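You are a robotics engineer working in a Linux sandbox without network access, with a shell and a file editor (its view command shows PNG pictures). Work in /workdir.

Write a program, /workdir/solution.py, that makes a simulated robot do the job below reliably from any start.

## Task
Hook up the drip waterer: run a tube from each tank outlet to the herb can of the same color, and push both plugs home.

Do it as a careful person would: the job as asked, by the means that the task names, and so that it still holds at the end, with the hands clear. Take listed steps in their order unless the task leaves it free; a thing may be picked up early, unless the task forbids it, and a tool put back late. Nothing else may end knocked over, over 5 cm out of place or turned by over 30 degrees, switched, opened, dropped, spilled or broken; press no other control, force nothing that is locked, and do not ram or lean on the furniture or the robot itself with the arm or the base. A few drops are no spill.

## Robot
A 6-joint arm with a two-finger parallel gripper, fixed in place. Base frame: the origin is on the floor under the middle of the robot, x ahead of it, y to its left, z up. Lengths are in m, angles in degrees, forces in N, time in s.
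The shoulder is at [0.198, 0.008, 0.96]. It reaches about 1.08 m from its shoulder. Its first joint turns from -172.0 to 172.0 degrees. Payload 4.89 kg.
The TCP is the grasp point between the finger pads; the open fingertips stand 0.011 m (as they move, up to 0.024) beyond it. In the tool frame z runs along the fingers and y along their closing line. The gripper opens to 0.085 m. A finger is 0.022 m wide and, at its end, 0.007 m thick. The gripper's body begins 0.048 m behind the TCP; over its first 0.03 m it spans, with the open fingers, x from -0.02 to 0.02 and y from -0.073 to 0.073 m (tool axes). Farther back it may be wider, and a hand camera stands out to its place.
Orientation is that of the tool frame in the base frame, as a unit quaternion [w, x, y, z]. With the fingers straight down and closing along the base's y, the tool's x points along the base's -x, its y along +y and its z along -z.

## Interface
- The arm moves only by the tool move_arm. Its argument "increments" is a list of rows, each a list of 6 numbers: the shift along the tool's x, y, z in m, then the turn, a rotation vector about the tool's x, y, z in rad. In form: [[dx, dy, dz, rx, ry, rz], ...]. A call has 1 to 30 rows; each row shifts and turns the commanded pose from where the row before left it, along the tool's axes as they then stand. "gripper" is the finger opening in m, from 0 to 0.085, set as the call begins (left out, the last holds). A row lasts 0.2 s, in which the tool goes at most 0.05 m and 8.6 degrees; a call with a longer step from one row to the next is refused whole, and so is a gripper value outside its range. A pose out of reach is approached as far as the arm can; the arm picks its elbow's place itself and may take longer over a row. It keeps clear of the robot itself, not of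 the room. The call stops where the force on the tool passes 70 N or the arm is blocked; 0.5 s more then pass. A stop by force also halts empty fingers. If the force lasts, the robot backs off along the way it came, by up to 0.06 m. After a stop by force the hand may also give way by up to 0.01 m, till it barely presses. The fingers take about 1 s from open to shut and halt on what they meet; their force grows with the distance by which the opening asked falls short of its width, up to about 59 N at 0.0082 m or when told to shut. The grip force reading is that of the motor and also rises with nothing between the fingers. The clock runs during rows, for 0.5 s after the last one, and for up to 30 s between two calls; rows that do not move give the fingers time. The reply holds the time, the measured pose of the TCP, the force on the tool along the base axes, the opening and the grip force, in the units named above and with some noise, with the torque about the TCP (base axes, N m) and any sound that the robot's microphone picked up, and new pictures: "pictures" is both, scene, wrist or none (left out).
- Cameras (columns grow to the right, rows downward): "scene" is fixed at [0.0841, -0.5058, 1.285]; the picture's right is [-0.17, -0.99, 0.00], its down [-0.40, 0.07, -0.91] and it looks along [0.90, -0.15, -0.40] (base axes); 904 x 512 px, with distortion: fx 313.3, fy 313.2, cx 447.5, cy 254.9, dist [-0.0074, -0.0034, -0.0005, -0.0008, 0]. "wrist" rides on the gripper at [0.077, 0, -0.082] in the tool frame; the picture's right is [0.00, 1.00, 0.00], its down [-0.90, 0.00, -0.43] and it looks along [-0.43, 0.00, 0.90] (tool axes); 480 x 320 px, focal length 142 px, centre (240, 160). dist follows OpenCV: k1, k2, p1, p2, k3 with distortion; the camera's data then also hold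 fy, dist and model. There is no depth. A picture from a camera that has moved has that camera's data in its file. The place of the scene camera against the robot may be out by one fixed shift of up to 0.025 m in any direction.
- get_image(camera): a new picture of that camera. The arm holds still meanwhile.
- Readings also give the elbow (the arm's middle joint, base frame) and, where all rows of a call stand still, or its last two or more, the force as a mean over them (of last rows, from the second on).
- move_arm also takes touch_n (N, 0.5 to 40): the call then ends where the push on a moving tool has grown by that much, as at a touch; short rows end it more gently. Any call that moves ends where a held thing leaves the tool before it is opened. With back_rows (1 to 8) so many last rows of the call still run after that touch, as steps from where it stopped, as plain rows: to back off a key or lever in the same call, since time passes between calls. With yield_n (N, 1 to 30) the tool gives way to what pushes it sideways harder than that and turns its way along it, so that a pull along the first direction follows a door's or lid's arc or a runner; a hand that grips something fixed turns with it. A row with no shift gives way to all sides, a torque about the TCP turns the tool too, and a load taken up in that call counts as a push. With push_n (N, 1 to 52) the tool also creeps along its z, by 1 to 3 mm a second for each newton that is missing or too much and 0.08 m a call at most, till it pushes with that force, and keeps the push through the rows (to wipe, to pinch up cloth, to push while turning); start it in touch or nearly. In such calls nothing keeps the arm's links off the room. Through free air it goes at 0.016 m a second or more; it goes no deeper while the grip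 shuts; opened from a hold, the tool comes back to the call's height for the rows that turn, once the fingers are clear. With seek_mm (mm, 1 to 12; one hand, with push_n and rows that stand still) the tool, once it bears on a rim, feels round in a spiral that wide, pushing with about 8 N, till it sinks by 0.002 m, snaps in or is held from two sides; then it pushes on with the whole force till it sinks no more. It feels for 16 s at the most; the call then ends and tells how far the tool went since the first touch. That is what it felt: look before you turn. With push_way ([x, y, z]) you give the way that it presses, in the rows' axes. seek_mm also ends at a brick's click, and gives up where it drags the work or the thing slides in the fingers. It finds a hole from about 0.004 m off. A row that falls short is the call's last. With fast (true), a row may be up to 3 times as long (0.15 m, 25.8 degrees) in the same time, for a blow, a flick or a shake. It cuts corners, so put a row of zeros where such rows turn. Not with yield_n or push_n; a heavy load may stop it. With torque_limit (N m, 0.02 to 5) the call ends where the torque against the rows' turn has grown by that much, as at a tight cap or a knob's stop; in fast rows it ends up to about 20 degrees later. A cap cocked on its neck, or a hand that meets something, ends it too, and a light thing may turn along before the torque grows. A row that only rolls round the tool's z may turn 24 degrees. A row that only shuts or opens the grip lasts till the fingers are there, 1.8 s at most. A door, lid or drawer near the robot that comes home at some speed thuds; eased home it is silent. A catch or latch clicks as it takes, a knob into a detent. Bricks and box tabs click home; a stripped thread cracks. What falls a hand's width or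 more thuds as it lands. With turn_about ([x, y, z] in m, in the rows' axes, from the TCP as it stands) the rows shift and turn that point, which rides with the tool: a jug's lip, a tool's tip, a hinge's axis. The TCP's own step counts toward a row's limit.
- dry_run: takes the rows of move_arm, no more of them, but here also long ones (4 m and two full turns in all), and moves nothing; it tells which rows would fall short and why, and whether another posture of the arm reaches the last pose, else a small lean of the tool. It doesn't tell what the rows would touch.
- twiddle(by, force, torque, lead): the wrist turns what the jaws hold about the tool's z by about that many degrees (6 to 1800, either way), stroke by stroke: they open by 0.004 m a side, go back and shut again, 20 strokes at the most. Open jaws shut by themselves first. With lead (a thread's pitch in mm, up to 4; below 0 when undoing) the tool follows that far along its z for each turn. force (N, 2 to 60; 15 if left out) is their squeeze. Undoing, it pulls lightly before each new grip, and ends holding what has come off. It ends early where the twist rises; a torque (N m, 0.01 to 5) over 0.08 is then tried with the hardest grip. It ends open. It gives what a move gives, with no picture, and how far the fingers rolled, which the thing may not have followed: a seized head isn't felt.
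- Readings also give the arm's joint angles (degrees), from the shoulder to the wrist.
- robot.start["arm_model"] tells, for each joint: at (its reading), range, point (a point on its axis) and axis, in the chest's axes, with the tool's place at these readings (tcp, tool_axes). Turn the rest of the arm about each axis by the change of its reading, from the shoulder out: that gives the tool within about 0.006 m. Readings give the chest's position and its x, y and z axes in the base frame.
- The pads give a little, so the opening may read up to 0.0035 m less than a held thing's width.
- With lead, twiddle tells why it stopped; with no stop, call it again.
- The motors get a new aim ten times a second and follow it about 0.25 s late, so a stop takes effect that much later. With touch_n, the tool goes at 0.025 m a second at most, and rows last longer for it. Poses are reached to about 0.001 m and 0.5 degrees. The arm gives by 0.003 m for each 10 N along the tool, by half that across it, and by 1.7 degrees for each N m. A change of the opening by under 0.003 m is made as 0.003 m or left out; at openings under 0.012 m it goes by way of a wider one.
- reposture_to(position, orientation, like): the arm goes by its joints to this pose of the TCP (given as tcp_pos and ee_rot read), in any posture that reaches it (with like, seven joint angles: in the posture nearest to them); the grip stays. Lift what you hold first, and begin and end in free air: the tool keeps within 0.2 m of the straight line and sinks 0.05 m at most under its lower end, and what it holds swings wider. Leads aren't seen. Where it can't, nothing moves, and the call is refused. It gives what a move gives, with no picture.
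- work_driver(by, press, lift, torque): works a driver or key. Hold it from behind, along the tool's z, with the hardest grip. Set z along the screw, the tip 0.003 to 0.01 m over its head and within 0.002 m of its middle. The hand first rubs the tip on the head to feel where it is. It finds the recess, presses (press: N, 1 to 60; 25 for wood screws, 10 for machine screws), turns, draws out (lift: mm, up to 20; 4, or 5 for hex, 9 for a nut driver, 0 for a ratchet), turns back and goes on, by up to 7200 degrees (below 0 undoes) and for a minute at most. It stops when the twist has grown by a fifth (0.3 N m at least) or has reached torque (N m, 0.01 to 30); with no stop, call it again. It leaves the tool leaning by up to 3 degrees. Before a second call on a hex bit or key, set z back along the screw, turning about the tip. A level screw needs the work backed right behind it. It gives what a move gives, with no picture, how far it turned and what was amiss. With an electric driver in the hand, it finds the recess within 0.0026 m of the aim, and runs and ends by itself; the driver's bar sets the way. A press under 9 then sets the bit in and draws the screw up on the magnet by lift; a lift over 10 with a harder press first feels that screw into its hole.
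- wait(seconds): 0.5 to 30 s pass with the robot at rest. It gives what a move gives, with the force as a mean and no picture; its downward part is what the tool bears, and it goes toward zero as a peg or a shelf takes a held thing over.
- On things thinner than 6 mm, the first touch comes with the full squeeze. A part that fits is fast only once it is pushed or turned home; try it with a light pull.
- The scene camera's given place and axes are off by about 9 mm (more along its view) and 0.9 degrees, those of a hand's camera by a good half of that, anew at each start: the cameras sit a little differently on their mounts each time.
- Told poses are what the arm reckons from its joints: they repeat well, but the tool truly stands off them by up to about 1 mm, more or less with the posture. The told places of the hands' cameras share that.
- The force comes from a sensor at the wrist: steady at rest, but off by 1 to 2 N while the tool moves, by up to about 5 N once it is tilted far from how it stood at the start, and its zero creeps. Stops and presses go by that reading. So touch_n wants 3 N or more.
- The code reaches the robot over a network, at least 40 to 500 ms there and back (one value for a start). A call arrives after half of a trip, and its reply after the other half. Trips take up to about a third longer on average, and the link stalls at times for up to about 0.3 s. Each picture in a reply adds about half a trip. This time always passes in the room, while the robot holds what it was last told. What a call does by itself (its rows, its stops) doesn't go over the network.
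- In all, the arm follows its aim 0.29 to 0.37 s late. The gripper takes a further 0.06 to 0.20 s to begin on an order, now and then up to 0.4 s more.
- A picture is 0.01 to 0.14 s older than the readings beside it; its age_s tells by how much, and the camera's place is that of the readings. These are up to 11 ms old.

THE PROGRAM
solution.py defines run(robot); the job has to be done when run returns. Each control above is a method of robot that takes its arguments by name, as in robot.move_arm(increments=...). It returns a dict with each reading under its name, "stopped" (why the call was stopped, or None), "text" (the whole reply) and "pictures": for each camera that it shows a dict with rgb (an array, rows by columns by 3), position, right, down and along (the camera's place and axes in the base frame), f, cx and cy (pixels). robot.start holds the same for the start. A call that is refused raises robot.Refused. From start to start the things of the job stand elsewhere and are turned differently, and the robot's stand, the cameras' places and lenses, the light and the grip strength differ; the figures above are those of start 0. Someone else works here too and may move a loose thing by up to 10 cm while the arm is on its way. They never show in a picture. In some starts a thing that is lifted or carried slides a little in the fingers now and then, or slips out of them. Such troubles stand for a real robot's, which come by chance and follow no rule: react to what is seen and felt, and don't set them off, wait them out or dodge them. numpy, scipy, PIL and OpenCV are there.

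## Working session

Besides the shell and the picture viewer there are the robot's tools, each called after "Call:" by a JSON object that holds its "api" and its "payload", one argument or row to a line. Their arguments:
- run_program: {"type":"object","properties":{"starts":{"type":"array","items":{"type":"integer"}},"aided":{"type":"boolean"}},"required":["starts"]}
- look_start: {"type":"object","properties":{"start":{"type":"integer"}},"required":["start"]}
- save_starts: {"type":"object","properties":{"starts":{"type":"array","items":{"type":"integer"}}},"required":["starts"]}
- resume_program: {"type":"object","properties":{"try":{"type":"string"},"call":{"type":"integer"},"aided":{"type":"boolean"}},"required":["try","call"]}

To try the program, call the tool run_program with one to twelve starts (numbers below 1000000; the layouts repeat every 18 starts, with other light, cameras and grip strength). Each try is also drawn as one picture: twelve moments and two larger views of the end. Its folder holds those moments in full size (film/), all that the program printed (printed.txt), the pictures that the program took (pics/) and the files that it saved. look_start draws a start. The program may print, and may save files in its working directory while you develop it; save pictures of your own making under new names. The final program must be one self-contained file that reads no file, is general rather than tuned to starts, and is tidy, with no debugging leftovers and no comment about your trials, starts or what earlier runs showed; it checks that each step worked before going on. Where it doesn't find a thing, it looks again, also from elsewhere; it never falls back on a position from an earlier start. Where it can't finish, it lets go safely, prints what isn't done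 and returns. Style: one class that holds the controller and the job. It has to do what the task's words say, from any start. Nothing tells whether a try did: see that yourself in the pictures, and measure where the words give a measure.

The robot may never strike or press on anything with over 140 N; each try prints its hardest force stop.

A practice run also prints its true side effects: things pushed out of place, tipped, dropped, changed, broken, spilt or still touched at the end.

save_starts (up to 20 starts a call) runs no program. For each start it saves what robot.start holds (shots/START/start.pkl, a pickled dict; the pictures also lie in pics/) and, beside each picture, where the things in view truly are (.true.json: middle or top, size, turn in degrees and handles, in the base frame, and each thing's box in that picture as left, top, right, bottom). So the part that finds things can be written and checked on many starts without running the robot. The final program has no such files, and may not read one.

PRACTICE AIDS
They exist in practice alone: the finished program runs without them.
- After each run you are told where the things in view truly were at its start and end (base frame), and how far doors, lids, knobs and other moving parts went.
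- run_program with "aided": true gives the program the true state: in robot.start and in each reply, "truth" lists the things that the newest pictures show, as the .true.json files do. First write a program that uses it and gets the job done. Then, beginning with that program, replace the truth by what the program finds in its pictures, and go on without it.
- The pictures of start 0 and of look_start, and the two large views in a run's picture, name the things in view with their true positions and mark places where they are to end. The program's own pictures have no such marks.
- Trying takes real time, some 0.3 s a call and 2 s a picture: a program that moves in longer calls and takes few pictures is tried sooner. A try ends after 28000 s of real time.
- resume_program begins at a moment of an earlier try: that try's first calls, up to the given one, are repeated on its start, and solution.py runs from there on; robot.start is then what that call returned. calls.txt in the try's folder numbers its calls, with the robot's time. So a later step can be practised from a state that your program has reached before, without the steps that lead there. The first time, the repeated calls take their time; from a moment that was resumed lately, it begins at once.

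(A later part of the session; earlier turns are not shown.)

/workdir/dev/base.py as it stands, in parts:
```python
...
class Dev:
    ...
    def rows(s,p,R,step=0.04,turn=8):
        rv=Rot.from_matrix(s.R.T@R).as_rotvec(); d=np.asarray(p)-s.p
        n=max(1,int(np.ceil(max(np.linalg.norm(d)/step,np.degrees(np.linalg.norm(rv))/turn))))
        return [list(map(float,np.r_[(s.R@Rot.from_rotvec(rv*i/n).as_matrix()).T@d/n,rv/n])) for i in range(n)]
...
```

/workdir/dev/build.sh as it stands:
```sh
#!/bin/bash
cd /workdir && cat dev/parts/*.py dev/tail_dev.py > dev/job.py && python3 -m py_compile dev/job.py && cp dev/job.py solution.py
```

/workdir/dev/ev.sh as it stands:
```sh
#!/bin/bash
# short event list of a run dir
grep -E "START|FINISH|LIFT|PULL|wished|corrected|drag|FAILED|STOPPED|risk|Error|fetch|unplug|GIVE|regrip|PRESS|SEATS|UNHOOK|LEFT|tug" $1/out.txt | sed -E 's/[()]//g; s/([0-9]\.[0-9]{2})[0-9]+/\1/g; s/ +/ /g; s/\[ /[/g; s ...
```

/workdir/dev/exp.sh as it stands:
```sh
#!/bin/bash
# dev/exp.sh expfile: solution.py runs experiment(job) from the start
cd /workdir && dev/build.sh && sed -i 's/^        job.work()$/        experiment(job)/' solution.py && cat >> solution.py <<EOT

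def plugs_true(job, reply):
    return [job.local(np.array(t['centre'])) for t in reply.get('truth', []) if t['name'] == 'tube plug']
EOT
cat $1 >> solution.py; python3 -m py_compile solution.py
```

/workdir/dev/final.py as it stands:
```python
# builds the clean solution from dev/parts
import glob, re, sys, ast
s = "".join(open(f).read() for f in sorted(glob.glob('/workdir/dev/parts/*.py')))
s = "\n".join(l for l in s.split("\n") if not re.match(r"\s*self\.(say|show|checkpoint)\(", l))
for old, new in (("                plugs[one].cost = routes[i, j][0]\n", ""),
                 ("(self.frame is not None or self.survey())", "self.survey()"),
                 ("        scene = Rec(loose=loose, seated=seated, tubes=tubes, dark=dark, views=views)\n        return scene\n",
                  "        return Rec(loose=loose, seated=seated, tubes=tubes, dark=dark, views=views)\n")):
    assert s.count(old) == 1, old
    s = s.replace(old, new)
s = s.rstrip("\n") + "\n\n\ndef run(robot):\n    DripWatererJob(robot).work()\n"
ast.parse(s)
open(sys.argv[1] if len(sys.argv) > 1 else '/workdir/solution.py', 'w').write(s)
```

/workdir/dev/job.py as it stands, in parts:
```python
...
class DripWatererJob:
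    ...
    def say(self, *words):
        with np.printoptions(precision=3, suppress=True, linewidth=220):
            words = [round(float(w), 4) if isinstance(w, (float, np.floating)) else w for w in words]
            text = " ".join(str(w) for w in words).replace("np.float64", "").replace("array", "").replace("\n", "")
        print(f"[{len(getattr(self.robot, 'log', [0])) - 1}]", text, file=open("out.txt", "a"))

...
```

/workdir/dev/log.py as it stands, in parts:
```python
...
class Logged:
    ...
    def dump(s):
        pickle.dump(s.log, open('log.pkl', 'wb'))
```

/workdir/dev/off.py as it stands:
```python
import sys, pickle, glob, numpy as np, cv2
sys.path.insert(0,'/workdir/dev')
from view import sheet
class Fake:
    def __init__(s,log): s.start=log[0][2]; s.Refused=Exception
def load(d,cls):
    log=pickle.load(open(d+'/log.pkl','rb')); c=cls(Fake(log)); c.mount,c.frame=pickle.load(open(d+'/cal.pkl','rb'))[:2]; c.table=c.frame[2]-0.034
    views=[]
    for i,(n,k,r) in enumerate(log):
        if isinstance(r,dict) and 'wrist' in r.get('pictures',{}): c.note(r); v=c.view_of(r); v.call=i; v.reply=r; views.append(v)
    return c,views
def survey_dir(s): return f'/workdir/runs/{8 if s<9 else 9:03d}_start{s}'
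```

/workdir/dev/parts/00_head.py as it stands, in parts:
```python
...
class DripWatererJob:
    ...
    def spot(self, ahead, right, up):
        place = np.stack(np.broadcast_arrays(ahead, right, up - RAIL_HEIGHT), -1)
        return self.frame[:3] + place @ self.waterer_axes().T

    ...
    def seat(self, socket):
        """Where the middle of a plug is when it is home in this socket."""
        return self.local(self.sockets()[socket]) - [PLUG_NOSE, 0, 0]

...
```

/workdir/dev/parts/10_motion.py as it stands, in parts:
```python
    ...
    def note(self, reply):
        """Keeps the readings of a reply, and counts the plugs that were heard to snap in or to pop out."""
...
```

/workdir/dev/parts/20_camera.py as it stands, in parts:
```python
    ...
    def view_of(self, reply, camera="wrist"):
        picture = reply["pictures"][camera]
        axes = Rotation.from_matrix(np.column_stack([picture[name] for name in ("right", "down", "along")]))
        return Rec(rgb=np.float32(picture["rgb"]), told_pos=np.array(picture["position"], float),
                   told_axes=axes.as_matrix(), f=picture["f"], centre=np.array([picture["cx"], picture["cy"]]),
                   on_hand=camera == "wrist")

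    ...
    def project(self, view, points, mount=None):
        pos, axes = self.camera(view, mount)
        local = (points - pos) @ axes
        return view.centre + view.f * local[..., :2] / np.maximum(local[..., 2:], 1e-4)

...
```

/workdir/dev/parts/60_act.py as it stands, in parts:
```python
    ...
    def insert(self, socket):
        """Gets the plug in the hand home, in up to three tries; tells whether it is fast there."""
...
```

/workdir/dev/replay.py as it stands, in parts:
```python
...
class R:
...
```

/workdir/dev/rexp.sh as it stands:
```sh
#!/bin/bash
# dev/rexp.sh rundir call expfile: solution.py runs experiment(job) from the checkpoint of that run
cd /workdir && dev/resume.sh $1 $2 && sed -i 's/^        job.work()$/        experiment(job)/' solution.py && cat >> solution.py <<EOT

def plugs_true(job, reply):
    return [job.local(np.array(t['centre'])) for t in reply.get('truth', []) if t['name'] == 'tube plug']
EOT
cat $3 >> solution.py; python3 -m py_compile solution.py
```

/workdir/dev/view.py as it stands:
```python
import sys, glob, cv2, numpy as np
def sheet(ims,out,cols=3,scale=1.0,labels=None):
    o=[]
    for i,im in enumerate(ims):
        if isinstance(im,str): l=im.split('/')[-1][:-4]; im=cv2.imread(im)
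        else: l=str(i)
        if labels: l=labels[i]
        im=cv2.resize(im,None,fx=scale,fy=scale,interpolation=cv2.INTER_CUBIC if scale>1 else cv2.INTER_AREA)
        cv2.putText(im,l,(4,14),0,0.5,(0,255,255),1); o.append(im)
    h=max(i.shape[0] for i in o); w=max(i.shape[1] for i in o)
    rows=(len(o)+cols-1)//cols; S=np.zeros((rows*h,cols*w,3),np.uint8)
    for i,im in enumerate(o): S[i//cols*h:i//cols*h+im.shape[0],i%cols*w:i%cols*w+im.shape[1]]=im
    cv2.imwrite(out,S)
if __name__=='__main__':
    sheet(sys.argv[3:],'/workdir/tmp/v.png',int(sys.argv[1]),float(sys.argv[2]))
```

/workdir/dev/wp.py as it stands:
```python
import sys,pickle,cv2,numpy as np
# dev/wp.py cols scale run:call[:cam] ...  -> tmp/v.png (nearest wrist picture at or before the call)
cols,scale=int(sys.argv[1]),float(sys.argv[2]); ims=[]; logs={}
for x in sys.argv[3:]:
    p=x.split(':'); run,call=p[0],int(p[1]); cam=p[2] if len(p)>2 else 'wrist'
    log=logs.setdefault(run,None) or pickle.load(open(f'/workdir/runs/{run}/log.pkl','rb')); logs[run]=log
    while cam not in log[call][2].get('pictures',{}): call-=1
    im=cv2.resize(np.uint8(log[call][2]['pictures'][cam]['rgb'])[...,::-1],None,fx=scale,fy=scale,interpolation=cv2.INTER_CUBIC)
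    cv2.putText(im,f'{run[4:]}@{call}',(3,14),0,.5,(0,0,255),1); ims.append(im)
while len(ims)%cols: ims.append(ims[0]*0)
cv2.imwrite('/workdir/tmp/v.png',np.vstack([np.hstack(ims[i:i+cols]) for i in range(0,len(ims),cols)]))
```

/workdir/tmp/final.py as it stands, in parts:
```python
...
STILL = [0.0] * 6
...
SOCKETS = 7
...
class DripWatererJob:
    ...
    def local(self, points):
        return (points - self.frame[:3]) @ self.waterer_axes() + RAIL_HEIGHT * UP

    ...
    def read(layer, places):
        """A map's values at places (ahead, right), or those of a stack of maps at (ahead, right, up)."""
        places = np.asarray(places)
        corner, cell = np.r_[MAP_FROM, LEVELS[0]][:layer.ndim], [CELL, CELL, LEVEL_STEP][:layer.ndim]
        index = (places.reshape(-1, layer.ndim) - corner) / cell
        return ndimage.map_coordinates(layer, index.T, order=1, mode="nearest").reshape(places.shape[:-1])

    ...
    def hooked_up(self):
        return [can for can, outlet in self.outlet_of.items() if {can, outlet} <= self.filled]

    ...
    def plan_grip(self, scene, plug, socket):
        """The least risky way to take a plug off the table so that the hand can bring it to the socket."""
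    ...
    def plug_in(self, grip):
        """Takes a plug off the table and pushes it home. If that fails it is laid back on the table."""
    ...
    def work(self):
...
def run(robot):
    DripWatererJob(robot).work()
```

```bash
cd /workdir && cat > tmp/dbg.py <<'EOF'
import sys; sys.argv=['x','tmp/final.py']
exec(open('dev/replay.py').read())
J=sol.DripWatererJob; o=J.plan_landing
def spy(s,scene,hold):
    b=o(s,scene,hold); print('landing',b, s.table); return b
J.plan_landing=spy
for d in ('runs/029_start40','runs/029_start48'):
    r=R(pickle.load(open(d+'/log.pkl','rb')))
    try: sol.run(r)
    except Differs as e: print(r.i)
EOF
python3 tmp/dbg.py; grep LIFT runs/029_start48/out.txt | head -3
```

```text
landing namespace(cost=np.float64(-1.6843511717342023), touch=array([-0.1665    , -0.21723909,  0.26      ,  1.04719755, -0.78539816,
        0.        ])) namespace(front=np.float64(-0.2834999999999999), left=np.float64(-0.40350000000000386), right=0.45)
292
landing namespace(cost=np.float64(-1.7424825637389556), touch=array([-0.14723909, -0.1385    ,  0.26      , -0.52359878, -0.78539816,
        0.        ])) namespace(front=np.float64(-0.2834999999999999), left=np.float64(-0.4020000000000039), right=0.45)
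145
[139] LIFT [-0.047 -0.126] 0.158 0.4491 to [-0.167 -0.123  0.26  -1.047 -0.785  0.   ] -1.4807
[171] LIFT [-0.093 -0.097] 0.154 0.42 to [-0.109 -0.12   0.26   0.524 -0.785  0.   ] -1.9825
[395] LIFT [-0.118 -0.299] 0.158 0.2254 to [-0.118 -0.32   0.26   0.    -0.785  0.   ] -1.8762
```

```bash
cd /workdir && rm -rf keep/parts_v7a && cp -r dev/parts keep/parts_v7 && cat > tmp/e_fault.py <<'EOF'

F = dict(armed=None)
class Faulty(DripWatererJob):
    def carry_to(self, socket):
        n = len(self.hooked_up()); key = ('can' if socket < SOCKETS else 'tank', n)
        F['armed'] = F['plan'].pop(key, None)
        try:
            return super().carry_to(socket)
        finally:
            F['armed'] = None
    def run_rows(self, rows, pictures="none", **options):
        if not F['armed']:
            return super().run_rows(rows, pictures, **options)
        (kind, share), F['armed'] = F['armed'], None
        k = max(1, min(int(share * len(rows)), len(rows) - 1))
        reply = super().run_rows(rows[:k], "none", **options)
        if reply['stopped']: return reply
        self.say('INJECT risk', kind, self.local(self.pos))
        super().run_rows([STILL] * (5 if kind == 'drop' else 3), gripper=0.03 if kind == 'drop' else self.gap + 0.003)
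        reply = super().run_rows([STILL] * 4, gripper=0.0)
        self.say('INJECT risk gap', self.gap)
        if self.gap < 0.002:
            return dict(reply, stopped='the thing left the tool')
        return super().run_rows(rows[k:], pictures, **options)
    def finish_tube(self, scene, can):
        if ('wrong', len(self.hooked_up())) in F['plan'] and scene.seated.partner:
            own = scene.seated.partner
            grips = [self.plan_grip(scene, p, self.outlet_of[can]) for p in scene.loose if p is not own]
            grips = sorted([g for g in grips if g.risk < 3], key=lambda g: np.linalg.norm(g.plug.at - own.at))
            if grips:
                F['plan'].pop(('wrong', len(self.hooked_up()))); self.say('INJECT risk wrong', grips[0].plug.at)
                if self.plug_in(grips[0]): self.last_can, self.strangers = can, []
                return
        return super().finish_tube(scene, can)

def experiment(j):
    j.__class__ = Faulty; j.max_calls = 1300
    rng = np.random.default_rng(int(abs(j.robot.start['pictures']['scene']['f']) * 1000))
    t = rng.permutation(7)
    F['plan'] = {('can', int(t[0])): ('drop', rng.uniform(.2, .95)), ('tank', int(t[1])): ('drop', rng.uniform(.15, .98)),
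                 (str(rng.choice(['can', 'tank'])), int(t[2])): ('slide', rng.uniform(.2, .9))}
    if rng.random() < 0.35: F['plan'][('wrong', min(int(t[3]), 5))] = 1
    j.say('PLAN', F['plan'])
    j.work()
EOF
dev/exp.sh tmp/e_fault.py
```

```text
(no output)
```

Call:
{"api": "run_program", "payload": {
  "starts": [54,56,57,59,60,62,63,65],
  "aided": true
}}

```text
start 54: the program ran to its end; ended at 2152 s after 809 calls; force stops 0; side effects: none; picture: runs/031_start54/film.png
truly, at the start (base frame, m): drip tube middle [0.51, 0.044, 0.743]; tube plug middle [0.615, 0.024, 0.747], turned -111.0 degrees; tube plug middle [0.601, -0.014, 0.747], turned -111.0 degrees; drip tube middle [0.534, -0.17, 0.743]; tube plug middle [0.626, -0.115, 0.747], turned -70.0 degrees; tube plug middle [0.64, -0.153, 0.747], turned -70.0 degrees; drip tube middle [0.466, -0.236, 0.743]; tube plug middle [0.569, -0.206, 0.747], turned -84.0 degrees; tube plug middle [0.573, -0.246, 0.747], turned -84.0 degrees; drip tube middle [0.555, -0.298, 0.745]; tube plug middle [0.642, -0.234, 0.747], turned -62.0 degrees; tube plug middle [0.658, -0.27, 0.747], turned -64.0 degrees; drip tube middle [0.549, -0.368, 0.744]; tube plug middle [0.652, -0.375, 0.747], turned -107.0 degrees; tube plug middle [0.65, -0.414, 0.747], turned -105.0 degrees; drip tube middle [0.449, -0.514, 0.743]
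truly, at the end (base frame, m): drip tube middle [0.648, -0.194, 0.841]; tube plug middle [0.77, -0.241, 0.898], turned -91.0 degrees; tube plug middle [0.67, -0.113, 0.774], turned -89.0 degrees; drip tube middle [0.653, -0.109, 0.838]; tube plug middle [0.77, -0.113, 0.898], turned -90.0 degrees; tube plug middle [0.67, -0.177, 0.774], turned -90.0 degrees; drip tube middle [0.649, -0.331, 0.822]; tube plug middle [0.669, -0.241, 0.774], turned -90.0 degrees; tube plug middle [0.77, -0.369, 0.898], turned -90.0 degrees; drip tube middle [0.643, -0.348, 0.838]; tube plug middle [0.669, -0.433, 0.774], turned -91.0 degrees; tube plug middle [0.77, -0.305, 0.897], turned -90.0 degrees; drip tube middle [0.664, -0.47, 0.824]; tube plug middle [0.67, -0.369, 0.774], turned -90.0 degrees; tube plug middle [0.77, -0.497, 0.898], turned -90.0 degrees; drip tube middle [0.638, -0.213, 0.827]
All tubes are hooked up.

start 56: the program ran to its end; ended at 2880 s after 979 calls; force stops 0; side effects: none; picture: runs/031_start56/film.png
truly, at the start (base frame, m): drip tube middle [0.735, -0.123, 0.742]; tube plug middle [0.787, -0.217, 0.747], turned -162.0 degrees; tube plug middle [0.749, -0.229, 0.747], turned -162.0 degrees; drip tube middle [0.55, -0.234, 0.743]; tube plug middle [0.655, -0.254, 0.747], turned -111.0 degrees; tube plug middle [0.641, -0.291, 0.747], turned -111.0 degrees; drip tube middle [0.356, -0.27, 0.743]; tube plug middle [0.447, -0.326, 0.748], turned -132.0 degrees; tube plug middle [0.421, -0.356, 0.747], turned -132.0 degrees; drip tube middle [0.455, -0.324, 0.743]; tube plug middle [0.52, -0.41, 0.747], turned -153.0 degrees; tube plug middle [0.484, -0.428, 0.747], turned -153.0 degrees; drip tube middle [0.321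, -0.401, 0.743]; tube plug middle [0.411, -0.459, 0.747], turned -134.0 degrees; tube plug middle [0.383, -0.488, 0.747], turned -134.0 degrees; drip tube middle [0.273, -0.501, 0.743]
truly, at the end (base frame, m): drip tube middle [0.63, -0.292, 0.838]; tube plug middle [0.712, -0.376, 0.898], turned -135.0 degrees; tube plug middle [0.596, -0.35, 0.774], turned -136.0 degrees; drip tube middle [0.568, -0.372, 0.796]; tube plug middle [0.666, -0.421, 0.898], turned -135.0 degrees; tube plug middle [0.505, -0.441, 0.774], turned -135.0 degrees; drip tube middle [0.464, -0.446, 0.835]; tube plug middle [0.551, -0.396, 0.774], turned 46.0 degrees; tube plug middle [0.531, -0.558, 0.898], turned 46.0 degrees; drip tube middle [0.382, -0.526, 0.841]; tube plug middle [0.441, -0.648, 0.898], turned -135.0 degrees; tube plug middle [0.46, -0.487, 0.774], turned -134.0 degrees; drip tube middle [0.554, -0.346, 0.831]; tube plug middle [0.641, -0.306, 0.774], turned -134.0 degrees; tube plug middle [0.622, -0.467, 0.898], turned -135.0 degrees; drip tube middle [0.467, -0.471, 0.833]
All tubes are hooked up.

start 57: the program ran to its end; ended at 1612 s after 565 calls; force stops 0; side effects: none; picture: runs/031_start57/film.png
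truly, at the start (base frame, m): drip tube middle [0.572, -0.274, 0.743]; tube plug middle [0.642, -0.355, 0.747], turned -150.0 degrees; tube plug middle [0.608, -0.375, 0.747], turned -150.0 degrees; drip tube middle [0.47, -0.283, 0.743]; tube plug middle [0.53, -0.372, 0.747], turned -156.0 degrees; tube plug middle [0.493, -0.388, 0.747], turned -156.0 degrees; drip tube middle [0.426, -0.414, 0.743]; tube plug middle [0.52, -0.464, 0.747], turned -128.0 degrees; tube plug middle [0.496, -0.496, 0.747], turned -128.0 degrees; drip tube middle [0.359, -0.457, 0.743]; tube plug middle [0.436, -0.532, 0.747], turned -145.0 degrees; tube plug middle [0.404, -0.555, 0.747], turned -145.0 degrees; drip tube middle [0.29, -0.492, 0.743]; tube plug middle [0.339, -0.588, 0.747], turned -164.0 degrees; tube plug middle [0.3, -0.599, 0.747], turned -164.0 degrees; drip tube middle [0.164, -0.605, 0.743]
truly, at the end (base frame, m): drip tube middle [0.494, -0.486, 0.841]; tube plug middle [0.551, -0.608, 0.898], turned -135.0 degrees; tube plug middle [0.57, -0.447, 0.774], turned -134.0 degrees; drip tube middle [0.554, -0.435, 0.84]; tube plug middle [0.64, -0.517, 0.898], turned -135.0 degrees; tube plug middle [0.525, -0.492, 0.774], turned -135.0 degrees; drip tube middle [0.417, -0.589, 0.837]; tube plug middle [0.461, -0.699, 0.898], turned -136.0 degrees; tube plug middle [0.48, -0.538, 0.774], turned -134.0 degrees; drip tube middle [0.316, -0.651, 0.839]; tube plug middle [0.415, -0.744, 0.898], turned -135.0 degrees; tube plug middle [0.299, -0.719, 0.774], turned -136.0 degrees; drip tube middle [0.471, -0.505, 0.843]; tube plug middle [0.435, -0.583, 0.774], turned -136.0 degrees; tube plug middle [0.596, -0.563, 0.897], turned -135.0 degrees; drip tube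 middle [0.311, -0.693, 0.83]
All tubes are hooked up.

start 59: the program ran to its end; ended at 2855 s after 953 calls; force stops 0; side effects: dr tube2 a on the floor; dr tube2 b on the floor; picture: runs/031_start59/film.png
truly, at the start (base frame, m): drip tube middle [0.434, -0.285, 0.743]; tube plug middle [0.484, -0.38, 0.747], turned -163.0 degrees; tube plug middle [0.446, -0.392, 0.747], turned -163.0 degrees; drip tube middle [0.325, -0.366, 0.743]; tube plug middle [0.411, -0.43, 0.747], turned -137.0 degrees; tube plug middle [0.381, -0.458, 0.747], turned -137.0 degrees; drip tube middle [0.27, -0.397, 0.743]; tube plug middle [0.345, -0.482, 0.747], turned -149.0 degrees; tube plug middle [0.282, -0.504, 0.747], turned -159.0 degrees; drip tube middle [0.239, -0.505, 0.743]; tube plug middle [0.323, -0.571, 0.747], turned -138.0 degrees; tube plug middle [0.293, -0.599, 0.747], turned -140.0 degrees; drip tube middle [0.121, -0.53, 0.743]; tube plug middle [0.209, -0.591, 0.747], turned -136.0 degrees; tube plug middle [0.18, -0.619, 0.747], turned -136.0 degrees; drip tube middle [0.126, -0.633, 0.743]
truly, at the end (base frame, m): drip tube middle [0.452, -0.472, 0.839]; tube plug middle [0.535, -0.553, 0.898], turned -135.0 degrees; tube plug middle [0.419, -0.528, 0.774], turned -135.0 degrees; drip tube middle [0.297, -0.61, 0.843]; tube plug middle [0.355, -0.734, 0.898], turned -137.0 degrees; tube plug middle [0.374, -0.573, 0.774], turned -134.0 degrees; drip tube middle [0.38, -0.555, 0.836]; tube plug middle [0.329, -0.618, 0.774], turned -136.0 degrees; tube plug middle [0.49, -0.599, 0.898], turned -134.0 degrees; drip tube middle [0.203, -0.728, 0.838]; tube plug middle [0.283, -0.664, 0.774], turned -135.0 degrees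; tube plug middle [0.264, -0.825, 0.898], turned -134.0 degrees; drip tube middle [0.278, -0.632, 0.841]; tube plug middle [0.239, -0.709, 0.774], turned -136.0 degrees; tube plug middle [0.4, -0.689, 0.898], turned -135.0 degrees; drip tube middle [0.203, -0.698, 0.852]
Not done: cans [1], counted from the left, are not hooked up.

start 60: the program ran to its end; ended at 1745 s after 588 calls; force stops 0; side effects: none; picture: runs/031_start60/film.png
truly, at the start (base frame, m): drip tube middle [0.69, -0.241, 0.743]; tube plug middle [0.783, -0.295, 0.747], turned -131.0 degrees; tube plug middle [0.757, -0.325, 0.747], turned -131.0 degrees; drip tube middle [0.557, -0.264, 0.743]; tube plug middle [0.625, -0.347, 0.747], turned -151.0 degrees; tube plug middle [0.59, -0.366, 0.747], turned -151.0 degrees; drip tube middle [0.497, -0.344, 0.743]; tube plug middle [0.577, -0.415, 0.747], turned -142.0 degrees; tube plug middle [0.546, -0.439, 0.747], turned -142.0 degrees; drip tube middle [0.436, -0.405, 0.743]; tube plug middle [0.508, -0.484, 0.747], turned -149.0 degrees; tube plug middle [0.474, -0.505, 0.747], turned -149.0 degrees; drip tube middle [0.325, -0.416, 0.743]; tube plug middle [0.386, -0.504, 0.747], turned -156.0 degrees; tube plug middle [0.349, -0.52, 0.747], turned -156.0 degrees; drip tube middle [0.304, -0.515, 0.743]
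truly, at the end (base frame, m): drip tube middle [0.564, -0.416, 0.842]; tube plug middle [0.622, -0.538, 0.898], turned -135.0 degrees; tube plug middle [0.641, -0.377, 0.774], turned -134.0 degrees; drip tube middle [0.474, -0.507, 0.842]; tube plug middle [0.531, -0.628, 0.898], turned -135.0 degrees; tube plug middle [0.551, -0.467, 0.774], turned -134.0 degrees; drip tube middle [0.57, -0.434, 0.829]; tube plug middle [0.667, -0.492, 0.898], turned -135.0 degrees; tube plug middle [0.505, -0.512, 0.774], turned -135.0 degrees; drip tube middle [0.389, -0.616, 0.83]; tube plug middle [0.441, -0.719, 0.898], turned -136.0 degrees; tube plug middle [0.46, -0.558, 0.774], turned -134.0 degrees; drip tube middle [0.623, -0.372, 0.847]; tube plug middle [0.596, -0.422, 0.774], turned -136.0 degrees; tube plug middle [0.712, -0.447, 0.898], turned -134.0 degrees; drip tube middle [0.45, -0.527, 0.845]
All tubes are hooked up.

start 62: the program ran to its end; ended at 1858 s after 584 calls; force stops 0; side effects: none; picture: runs/031_start62/film.png
truly, at the start (base frame, m): drip tube middle [0.611, 0.136, 0.743]; tube plug middle [0.718, 0.121, 0.747], turned -109.0 degrees; tube plug middle [0.705, 0.083, 0.747], turned -109.0 degrees; drip tube middle [0.528, 0.048, 0.743]; tube plug middle [0.635, 0.046, 0.747], turned -101.0 degrees; tube plug middle [0.628, 0.007, 0.747], turned -101.0 degrees; drip tube middle [0.53, -0.095, 0.743]; tube plug middle [0.628, -0.052, 0.747], turned -77.0 degrees; tube plug middle [0.638, -0.091, 0.747], turned -77.0 degrees; drip tube middle [0.592, -0.175, 0.743]; tube plug middle [0.694, -0.14, 0.747], turned -82.0 degrees; tube plug middle [0.699, -0.18, 0.747], turned -82.0 degrees; drip tube middle [0.567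, -0.239, 0.743]; tube plug middle [0.674, -0.237, 0.747], turned -100.0 degrees; tube plug middle [0.667, -0.277, 0.747], turned -100.0 degrees; drip tube middle [0.666, -0.408, 0.743]
truly, at the end (base frame, m): drip tube middle [0.693, -0.046, 0.84]; tube plug middle [0.819, -0.091, 0.898], turned -90.0 degrees; tube plug middle [0.72, 0.037, 0.774], turned -89.0 degrees; drip tube middle [0.702, 0.035, 0.84]; tube plug middle [0.82, 0.037, 0.898], turned -90.0 degrees; tube plug middle [0.72, -0.027, 0.774], turned -90.0 degrees; drip tube middle [0.711, -0.301, 0.834]; tube plug middle [0.82, -0.347, 0.898], turned -91.0 degrees; tube plug middle [0.72, -0.219, 0.774], turned -89.0 degrees; drip tube middle [0.719, -0.191, 0.824]; tube plug middle [0.72, -0.091, 0.774], turned -90.0 degrees; tube plug middle [0.82, -0.219, 0.898], turned -90.0 degrees; drip tube middle [0.691, -0.074, 0.844]; tube plug middle [0.72, -0.155, 0.774], turned -91.0 degrees; tube plug middle [0.82, -0.027, 0.898], turned -91.0 degrees; drip tube middle [0.715, -0.28, 0.838]
All tubes are hooked up.

start 63: the program ran to its end; ended at 1878 s after 628 calls; force stops 0; side effects: none; picture: runs/031_start63/film.png
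truly, at the start (base frame, m): drip tube middle [0.032, 0.841, 0.743]; tube plug middle [0.134, 0.874, 0.747], turned -83.0 degrees; tube plug middle [0.139, 0.834, 0.747], turned -83.0 degrees; drip tube middle [0.102, 0.694, 0.743]; tube plug middle [0.186, 0.76, 0.747], turned -63.0 degrees; tube plug middle [0.205, 0.725, 0.747], turned -63.0 degrees; drip tube middle [0.148, 0.628, 0.743]; tube plug middle [0.237, 0.688, 0.747], turned -67.0 degrees; tube plug middle [0.253, 0.651, 0.747], turned -67.0 degrees; drip tube middle [0.256, 0.568, 0.743]; tube plug middle [0.325, 0.65, 0.747], turned -51.0 degrees; tube plug middle [0.351, 0.62, 0.747], turned -51.0 degrees; drip tube middle [0.311, 0.478, 0.743]; tube plug middle [0.385, 0.556, 0.747], turned -54.0 degrees; tube plug middle [0.409, 0.523, 0.747], turned -54.0 degrees; drip tube middle [0.421, 0.417, 0.743]
truly, at the end (base frame, m): drip tube middle [0.275, 0.713, 0.842]; tube plug middle [0.396, 0.763, 0.898], turned -46.0 degrees; tube plug middle [0.236, 0.782, 0.774], turned -44.0 degrees; drip tube middle [0.223, 0.771, 0.838]; tube plug middle [0.306, 0.853, 0.898], turned -45.0 degrees; tube plug middle [0.281, 0.737, 0.774], turned -45.0 degrees; drip tube middle [0.439, 0.528, 0.84]; tube plug middle [0.532, 0.627, 0.898], turned -46.0 degrees; tube plug middle [0.507, 0.511, 0.774], turned -45.0 degrees; drip tube middle [0.378, 0.602, 0.821]; tube plug middle [0.442, 0.718, 0.898], turned -45.0 degrees; tube plug middle [0.462, 0.556, 0.774], turned -45.0 degrees; drip tube middle [0.387, 0.612, 0.835]; tube plug middle [0.326, 0.692, 0.774], turned -45.0 degrees; tube plug middle [0.487, 0.672, 0.898], turned -45.0 degrees; drip tube middle [0.295, 0.685, 0.843]
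All tubes are hooked up.

start 65: the program ran to its end; ended at 2196 s after 748 calls; force stops 0; side effects: none; picture: runs/031_start65/film.png
truly, at the start (base frame, m): drip tube middle [0.659, 0.286, 0.743]; tube plug middle [0.743, 0.353, 0.747], turned -62.0 degrees; tube plug middle [0.762, 0.317, 0.747], turned -62.0 degrees; drip tube middle [0.583, 0.174, 0.743]; tube plug middle [0.687, 0.201, 0.747], turned -86.0 degrees; tube plug middle [0.69, 0.162, 0.747], turned -86.0 degrees; drip tube middle [0.566, 0.093, 0.743]; tube plug middle [0.672, 0.112, 0.747], turned -91.0 degrees; tube plug middle [0.671, 0.072, 0.747], turned -91.0 degrees; drip tube middle [0.597, -0.029, 0.743]; tube plug middle [0.701, 0.0, 0.747], turned -85.0 degrees; tube plug middle [0.704, -0.04, 0.747], turned -85.0 degrees; drip tube middle [0.565, -0.095, 0.743]; tube plug middle [0.671, -0.084, 0.747], turned -94.0 degrees; tube plug middle [0.668, -0.124, 0.747], turned -94.0 degrees; drip tube middle [0.574, -0.179, 0.743]
truly, at the end (base frame, m): drip tube middle [0.692, 0.106, 0.841]; tube plug middle [0.82, 0.059, 0.898], turned -91.0 degrees; tube plug middle [0.72, 0.187, 0.774], turned -89.0 degrees; drip tube middle [0.701, 0.187, 0.838]; tube plug middle [0.82, 0.187, 0.898], turned -90.0 degrees; tube plug middle [0.719, 0.123, 0.774], turned -91.0 degrees; drip tube middle [0.71, -0.031, 0.83]; tube plug middle [0.82, -0.069, 0.898], turned -91.0 degrees; tube plug middle [0.72, 0.059, 0.774], turned -89.0 degrees; drip tube middle [0.691, -0.052, 0.841]; tube plug middle [0.72, -0.133, 0.774], turned -91.0 degrees; tube plug middle [0.82, -0.005, 0.898], turned -89.0 degrees; drip tube middle [0.69, 0.076, 0.843]; tube plug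 middle [0.72, -0.005, 0.774], turned -91.0 degrees; tube plug middle [0.82, 0.123, 0.898], turned -90.0 degrees; drip tube middle [0.701, -0.176, 0.825]
All tubes are hooked up.
```

```bash
cd /workdir; python3 dev/judge.py runs/031_* | cut -c1-260; for s in 59 54; do echo == $s; grep -n INJECT runs/031_start$s/out.txt | head -1 >/dev/null; dev/ev.sh runs/031_start$s 48 110; done
```

```text
031_start54 calls 810 pairs seen 5 bad [] hard [] heard [(57, 'thud'), (436, 'pop')] other []
031_start56 calls 980 pairs seen 5 bad [] hard [] heard [(371, 'thud'), (421, 'pop'), (630, 'pop'), (801, 'thud')] other [(671, '1: the held thing left the tool; the com')]
031_start57 calls 566 pairs seen 5 bad [] hard [] heard [(122, 'thud'), (228, 'thud')] other []
031_start59 calls 954 pairs seen 4 bad [] hard [] heard [(332, 'pop'), (507, 'thud'), (655, 'pop'), (666, 'thud, thud')] other []
031_start60 calls 589 pairs seen 5 bad [] hard [] heard [(61, 'thud'), (128, 'thud')] other []
031_start62 calls 585 pairs seen 5 bad [] hard [] heard [] other []
031_start63 calls 629 pairs seen 5 bad [] hard [] heard [(58, 'thud'), (590, 'thud')] other []
031_start65 calls 749 pairs seen 5 bad [] hard [] heard [(58, 'thud'), (543, 'thud'), (591, 'pop')] other []
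== 59
[22] S 4 1.65 | [29] INJECT risk drop [-.07 .06 .05] | [31] INJECT risk gap .0 | [31] STOPPED [-.06 .06 .03 0. .31 0.] [.31 .09 - | [31] FAILED to plug in 4 .0 | [39] S 3 1.04 | [68] F 3 [-.04 .07] .00 | [96] S 4 1.75 | [127] F 4 [-.05 .13] .00 | [127] risk 5.35 | [127] drag [-.05 .13] 21.85 [-.19 .15 .02 1.18]  | [135] STOPPED [-.19 .15 .01 1.18 0. 0.] [.4 -.9  | [147] F 4 [-.18 .19] .00 | [175] S 5 1.70 | [205] F 5 [-.08 .23] .00 | [234] S 6 .43 | [266] INJECT risk wrong [-.12 -.04] | [324] unplug 12 | [341] STOPPED [-.15 .26 .01 1.57 0. 0.] [-.2 -1. | [352] F 6 [-.11 .31] .00 under 2 | [352] LIFT [-.02 .01] .15 .17 to [-.16 .00 .26 1 | [374] F 6 [-.11 .31] .00 | [403] S 2 1.54 | [437] F 2 [-.1 -.21] .00 | [467] S 1 1.65 | [499] F 1 [-.11 -.25] .00 | [506] INJECT risk slide [-.00 -.19 .21] | [508] INJECT risk gap .0 | [508] STOPPED [.00 -.19 .19 0. .31 0.] [-.02 -.3 | [508] FAILED to plug in 7 .0 | [517] F 1 [-.02 -.17] .01 | [521] STOPPED [-.02 -.17 .00 -.10 .31 -.10] [.3  | [545] wished [-.12 .05] .96 7.13 best [-.12 .05] | [545] drag [-.12 .05] 83.36 [-.13 -.09 .02 1.24] | [564] S 0 2.46 | [599] F 0 [-.17 -.05] .00 | [606] INJECT risk drop [.05 -.06 .17] | [608] INJECT risk gap .0 | [608] STOPPED [.06 -.06 .15 0. .31 0.] [.25 -.86 | [608] FAILED to plug in 9 .0 | [647] F 0 None None | [647] unplug 0 | [663] STOPPED [-.15 .15 .01 1.57 0. 0.] [0. -1.  | 
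== 54
[21] S 1 2.02 | [49] F 1 [-.03 -.2] .00 | [56] INJECT risk slide [.01 -.19 .21] | [58] INJECT risk gap .0 | [58] STOPPED [.02 -.19 .19 0. .31 0.] [-2.18 .33 | [58] FAILED to plug in 7 .0 | [65] F 1 [-.02 -.09] .00 | [65] risk inf | [65] drag -.02 [-.02 -.09] 23.37 [-.15 -.21 .03  | [92] F 1 [-.07 -.26] .00 | [131] S 0 .39 | [164] F 0 [-.11 -.31] .00 | [202] S 2 5.54 | [243] F 2 [-.05 -.06] .23 | [243] risk 13.54 | [243] drag -.02 [-.05 -.06] -30.77 [-.17 .01 .02 | [262] F 2 [-.09 .01] .00 | [262] risk 6.71 | [262] drag [-.09 .01] 36.0 [-.20 -.00 .02 1.31]  | [281] F 2 [-.19 .03] .00 | [289] corrected [-.00 0. -.00] 18.0 | [312] S 3 5.39 | [343] F 3 [-.17 .15] .00 under 2 | [343] LIFT [-.09 .03] .15 3.94 to [-.09 .23 .26  | [350] FAILED to take the tube | [358] F 3 [-.18 .16] .00 under 2 | [358] LIFT [-.07 .05] .15 4.20 to [-.09 .23 .26  | [380] F 3 [-.18 .16] .00 | [387] INJECT risk drop [-.02 -.03 .21] | [389] INJECT risk gap .0 | [389] STOPPED [-.01 -.03 .19 0. .31 0.] [-1.55 - | [389] FAILED to plug in 8 .0 | [428] F 3 None None | [428] unplug 3 | [437] STOPPED [-.08 -.00 .03 0. .31 0.] [1.5 1.8 | [438] STOPPED [-.08 -.00 .03 0. .31 0.] [.9 1. - | [439] STOPPED [-.08 .00 .01 0. .31 0.] [3.9 -.6  | [440] STOPPED [-.08 .00 .01 0. .31 0.] [4.8 1.1  | [441] STOPPED [-.08 .00 .00 0. .31 0.] [3.8 0. 2 | [442] STOPPED [-.08 .00 .01 0. .29 0.] [4.9 1.5  | [443] STOPPED [-.08 .00 .01 0. .29 0.] [4.7 -.1  | [444] STOPPED [-.08 -0. .02 0. .29 0.] [6.9 3. - | [446] STOPPED [-.08 .00 .01 0. .29 0.] [5. 1.1 1 | [449] STOPPED [-.08 -.00 .04 0. .29 0.] [6.8 3.  | [450] UNHOOK 0 .0 [.82 .78 .20] | [460] S 3 3.57 | [469] corrected [-.00 -0. -.00] 26.0 | [494] F 3 [-.02 -.03] .01 | [494] risk inf | [494] drag [-.02 -.03] -6.08 [-.17 -.11 .02 -1.0 | [513] F 3 [-.15 -.16] .02 | [522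] corrected [-.00 0. -.00] 26.0 | [543] wished [-.01 .09] 1.76 inf best [-.09 .20] | [543] drag [-.01 .09] 27.79 [-.20 -.09 .02 -1.21 | [563] wished [-.06 .06] .00 8.0 best [-.18 -.15] | [563] drag [-.06 .06] 24.0 [-.13 .13 .02 .95] .6 | [582] S 4 .81 | [589] INJECT risk drop [-.11 .06 .05] | [591] INJECT risk gap .0 | [591] STOPPED [-.10 .06 .03 0. .31 0.] [-1.9 .61 | [591] FAILED to plug in 4 .0 | [600] S 4 .67 | [629] F 4 [-.08 .16] .00 | [653] regrip .01 | [670] S 5 3.04 under 1 | [679] corrected [-0. 0. -.00] 28.0 | [699] F 5 [-.04 .25] .00 | [730] wished [-.16 .22] 2.34 6.64 best [-.16 .22 | [730] drag [-.16 .22] -50.49 [-.20 .21 .02 -1.14 | [749] S 6 2.46 | [780] F 6 [-.05 .28] .00 | [808] SEATS [1.44 .82 -.13 1.02 -.41 -.61 .20 3. | 
```

```bash
cd /workdir && awk -F'[][]' '$2>=640 && $2<=680' runs/031_start59/out.txt | cut -c1-170; echo; awk -F'[][]' '$2>=660 && $2<=680' runs/031_start56/out.txt | cut -c1-190; python3 - <<'EOF'
import sys; sys.path.insert(0,'dev')
from off import *; from job import *
np.set_printoptions(precision=3,suppress=True,linewidth=200)
for d,rg in (('runs/031_start59',range(654,670)),('runs/031_start56',range(668,673))):
    log=pickle.load(open(d+'/log.pkl','rb')); j=DripWatererJob(Fake(log)); j.mount,j.frame=pickle.load(open(d+'/cal.pkl','rb'))[:2]
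    for i in rg:
        n,k,r=log[i]; j.note(r); print(i,len(k['increments']),k.get('gripper'),k.get('touch_n'),j.local(j.pos),j.gap,j.force,r.get('heard'),str(r['stopped'])[:150])
EOF
ls runs/031_start59/map_6*; cat dev/maps.sh
```

```text
[647] look 0 costs [] doubt [] top [] under []
[647] FINISH 0 None None under 0
[647] unplug 0
[653]  seated gap 0.0149
[655]   pull 0.0149 pop None
[656] lane -0.14 0.16
[663] STOPPED [-0.15   0.159  0.015  1.571  0.     0.   ] [ 0.  -1.   0.8] stopped in row 5: the force on the tool changed by as much a
[674] look 0 costs [] doubt [] top [] under []

[666] look 5 costs [14. 11.] doubt [0. 0.] top [0.006 0.007] under []
[666] PULL [-0.085 -0.072] 0.0 2.932
[666] pick [-0.085 -0.072] 0.0255 [-4.012  0.     0.   ] 0.03 2.932
[671]  gap 0.0 [ 0.6 -1.   0.6]
[673] FAILED to take the plug
654 2 None None [-0.022 -0.192  0.054] 0.0149 [ 0.23 -0.28 -0.2 ] None None
655 16 None None [-0.057 -0.192  0.054] 0.0149 [ 0.39 -0.82 -0.55] pop None
656 6 None 7 [-0.115 -0.192  0.054] 0.0149 [ 0.6 -0.7 -0.2] None None
657 30 None 4 [-0.21  -0.193  0.254] 0.0149 [ 0.3 -1.7 -1.1] None None
658 30 None 4 [-0.235 -0.193  0.49 ] 0.0149 [ 0.4 -1.6 -1.3] None None
659 23 None None [-0.115 -0.143  0.437] 0.0149 [ 0.11 -1.17 -0.88] None None
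660 30 None 15 [-0.141  0.07   0.213] 0.0149 [ 0.5 -1.5 -0.3] None None
661 16 None 15 [-0.151  0.155  0.058] 0.0149 [ 0.1 -1.1 -0.4] None None
662 1 None 15 [-0.15   0.155  0.044] 0.0149 [ 0.  -1.2 -0.3] None None
663 5 None 7 [-0.15   0.155  0.033] 0.0149 [ 0.  -1.   0.8] None stopped in row 5: the force on the tool changed by as much as was asked; the commanded pose now lies on the row's line, as far along as the tool got
664 4 0.026 None [-0.15   0.155  0.033] 0.0264 [ 0.12 -1.34  0.11] None None
665 3 None 15 [-0.15   0.155  0.067] 0.0264 [ 0.5 -1.5 -0.6] None None
666 7 None 7 [-0.22   0.155  0.068] 0.0264 [ 0.3 -1.9 -0.5] thud, thud None
667 5 None None [-0.22   0.155  0.167] 0.0264 [ 0.4 -1.  -0.4] None None
668 15 0.016 None [-0.147  0.291  0.168] 0.0164 [ 0.2  -0.72 -0.48] None None
669 6 0.016 None [-0.186  0.145  0.168] 0.0164 [ 0.41 -0.86 -0.43] None None
668 10 None 15 [-0.089 -0.073  0.075] 0.0303 [ 0.24 -0.23 -0.18] None None
669 1 None 15 [-0.089 -0.072  0.059] 0.0303 [ 0.5 -0.3  0.3] None None
670 5 None 7 [-0.089 -0.072  0.04 ] 0.0303 [ 0.9 -0.9  0.8] None None
671 4 0.0 None [-0.089 -0.072  0.04 ] 0.0 [ 0.6 -1.   0.6] None stopped in row 1: the held thing left the tool; the commanded pose is now the measured one
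672 4 0.03 None [-0.089 -0.072  0.04 ] 0.03 [ 0.39 -1.08  0.36] None None
runs/031_start59/map_617.png
runs/031_start59/map_628.png
runs/031_start59/map_636.png
runs/031_start59/map_647.png
runs/031_start59/map_674.png
runs/031_start59/map_685.png
runs/031_start59/map_693.png
#!/bin/bash
# dev/maps.sh rundir from to [scale cols]: sheet of the maps between two calls
cd /workdir; F=$(for f in $1/map_*.png; do n=${f##*_}; n=$((10#${n%.png})); [ $n -ge $2 -a $n -le $3 ] && echo $f; done); python3 dev/view.py ${5:-3} ${4:-0.9} $F
```

```bash
cd /workdir && python3 - <<'EOF'
import sys; sys.path.insert(0,'dev')
from off import *; from job import *
np.set_printoptions(precision=3,suppress=True,linewidth=200)
d='runs/031_start59'
log=pickle.load(open(d+'/log.pkl','rb')); j=DripWatererJob(Fake(log)); j.mount,j.frame=pickle.load(open(d+'/cal.pkl','rb'))[:2]
for i in list(range(640,648))+list(range(668,676)):
    r=log[i][2]
    if r.get('pictures'):
        P=[j.local(np.array(t['centre'])) for t in r.get('truth',[]) if t['name']=='tube plug']
        print(i,[p for p in P if np.min(np.linalg.norm(np.array([j.seat(k) for k in range(14)])-p,axis=1))>0.01])
EOF
ls runs/031_start59/film; python3 dev/wp.py 3 1 031_start59:651 031_start59:668 031_start59:670
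```

```text
640 [array([-0.009, -0.096,  0.064])]
641 [array([-0.009, -0.096,  0.064])]
642 [array([-0.009, -0.096,  0.064])]
643 [array([-0.009, -0.096,  0.064])]
644 [array([-0.009, -0.096,  0.064])]
645 [array([-0.009, -0.096,  0.064])]
668 [array([-0.307,  0.336, -0.73 ]), array([-0.291,  0.383, -0.73 ])]
669 [array([-0.307,  0.336, -0.73 ]), array([-0.291,  0.383, -0.73 ])]
670 [array([-0.307,  0.336, -0.73 ]), array([-0.291,  0.383, -0.73 ])]
671 [array([-0.307,  0.336, -0.73 ]), array([-0.291,  0.383, -0.73 ])]
672 [array([-0.307,  0.336, -0.73 ]), array([-0.291,  0.383, -0.73 ])]
00_0s.png
01_46s.png
02_130s.png
03_225s.png
04_366s.png
05_720s.png
06_897s.png
07_1243s.png
08_1541s.png
09_1914s.png
10_2618s.png
11_2855s.png
```

```bash
cd /workdir && cat dev/rexp2.sh; python3 - <<'EOF'
import pickle
log=pickle.load(open('runs/031_start59/log.pkl','rb'))
calls=[log[i][1] for i in range(659,666)]
open('solution.py','w').write(f'''import pickle
CALLS={calls!r}
def run(robot):
    out=[]
    for k in CALLS:
        k=dict(k,pictures="scene"); r=robot.move_arm(**k); out.append(r); print(r.get("heard"), str(r["stopped"])[:40])
    pickle.dump(out,open("log.pkl","wb"))
''')
EOF
grep -c . runs/031_start59/calls.txt; sed -n 657,661p runs/031_start59/calls.txt | cut -c1-100
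```

```text
#!/bin/bash
# dev/rexp2.sh rundir statecall expfile: experiment(job) from a later moment than the checkpoint; job.guess_pose(turn,tilt,roll)
cd /workdir && dev/rexp.sh $1 $2 $3 && cat >> solution.py <<EOT

def guess_pose(job, turn, tilt, roll=0.0):
    pose = np.array([0, 0, 0, turn, tilt, roll], float)
    pose[:3] = (job.pos - job.tool_at(pose)[0]) @ job.waterer_axes()
    job.pose = pose
EOT
python3 -m py_compile solution.py
953
657 2059.9 s move_arm
658 2070.5 s move_arm
659 2076.1 s move_arm
660 2090.8 s move_arm
661 2099.0 s move_arm
```

Call:
{"api": "resume_program", "payload": {
  "try": "031_start59",
  "call": 658,
  "aided": true
}}

```text
start 59: the program ran to its end; ended at 2108 s after 7 calls; force stops 0; side effects: none; picture: runs/032_start59/film.png
truly, at the start (base frame, m): drip tube middle [0.434, -0.285, 0.743]; tube plug middle [0.484, -0.38, 0.747], turned -163.0 degrees; tube plug middle [0.446, -0.392, 0.747], turned -163.0 degrees; drip tube middle [0.325, -0.366, 0.743]; tube plug middle [0.411, -0.43, 0.747], turned -137.0 degrees; tube plug middle [0.381, -0.458, 0.747], turned -137.0 degrees; drip tube middle [0.27, -0.397, 0.743]; tube plug middle [0.345, -0.482, 0.747], turned -149.0 degrees; tube plug middle [0.282, -0.504, 0.747], turned -159.0 degrees; drip tube middle [0.239, -0.505, 0.743]; tube plug middle [0.323, -0.571, 0.747], turned -138.0 degrees; tube plug middle [0.293, -0.599, 0.747], turned -140.0 degrees; drip tube middle [0.121, -0.53, 0.743]; tube plug middle [0.209, -0.591, 0.747], turned -136.0 degrees; tube plug middle [0.18, -0.619, 0.747], turned -136.0 degrees; drip tube middle [0.126, -0.633, 0.743]
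truly, at the end (base frame, m): drip tube middle [0.452, -0.472, 0.839]; tube plug middle [0.535, -0.553, 0.898], turned -135.0 degrees; tube plug middle [0.419, -0.528, 0.774], turned -135.0 degrees; drip tube middle [0.297, -0.61, 0.843]; tube plug middle [0.355, -0.734, 0.898], turned -137.0 degrees; tube plug middle [0.374, -0.573, 0.774], turned -134.0 degrees; drip tube middle [0.138, -0.542, 0.746]; tube plug middle [0.131, -0.623, 0.749], turned 130.0 degrees; tube plug middle [0.24, -0.549, 0.749], turned -82.0 degrees; drip tube middle [0.38, -0.555, 0.836]; tube plug middle [0.329, -0.618, 0.774], turned -136.0 degrees; tube plug middle [0.49, -0.599, 0.898], turned -134.0 degrees; drip tube middle [0.203, -0.728, 0.838]; tube plug middle [0.283, -0.664, 0.774], turned -135.0 degrees; tube plug middle [0.264, -0.825, 0.898], turned -134.0 degrees; drip tube middle [0.278, -0.632, 0.841]
None None
None None
None None
None None
None stopped in row 5: the force on the tool 
None None
None None
```

```bash
cd /workdir && cat > tmp/land.py <<'EOF'
import sys; sys.path.insert(0,'dev')
from off import *; from job import *
np.set_printoptions(precision=3,suppress=True,linewidth=200)
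d='runs/031_start59'
log=pickle.load(open(d+'/log.pkl','rb')); j=DripWatererJob(Fake(log)); j.mount,j.frame=pickle.load(open(d+'/cal.pkl','rb'))[:2]
ims=[]
for r in pickle.load(open(sys.argv[1]+'/log.pkl','rb')):
    j.note(r); P=[j.local(np.array(t['centre'])) for t in r.get('truth',[]) if t['name']=='tube plug']
    print(j.local(j.pos),[p for p in P if np.min(np.linalg.norm(np.array([j.seat(k) for k in range(14)])-p,axis=1))>0.01])
    if 'scene' in r.get('pictures',{}):
        v=j.view_of(r,'scene'); c=j.project(v,j.spot(-0.15,0,0.1)); x,y=int(np.clip(c[0]-190,0,904-380)),int(np.clip(c[1]-150,0,512-300))
        ims.append(np.uint8(v.rgb[y:y+300,x:x+380,::-1]))
while len(ims)%4: ims.append(ims[0]*0)
cv2.imwrite('tmp/v.png',np.vstack([np.hstack(ims[i:i+4]) for i in range(0,len(ims),4)]))
EOF
python3 tmp/land.py runs/032_start59
```

```text
[-0.115 -0.144  0.437] [array([-0.115, -0.141,  0.415]), array([-0.096, -0.146,  0.105])]
[-0.141  0.07   0.213] [array([-0.14 ,  0.073,  0.191]), array([-0.113, -0.079,  0.008])]
[-0.151  0.155  0.058] [array([-0.151,  0.159,  0.036]), array([-0.116, -0.041,  0.008])]
[-0.15   0.156  0.044] [array([-0.15 ,  0.159,  0.021]), array([-0.118, -0.041,  0.009])]
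[-0.15   0.155  0.033] [array([-0.149,  0.159,  0.01 ]), array([-0.123,  0.014,  0.009])]
[-0.15   0.155  0.033] [array([-0.148,  0.143,  0.009]), array([-0.123,  0.014,  0.009])]
[-0.15   0.155  0.068] [array([-0.148,  0.143,  0.009]), array([-0.123,  0.014,  0.009])]
```

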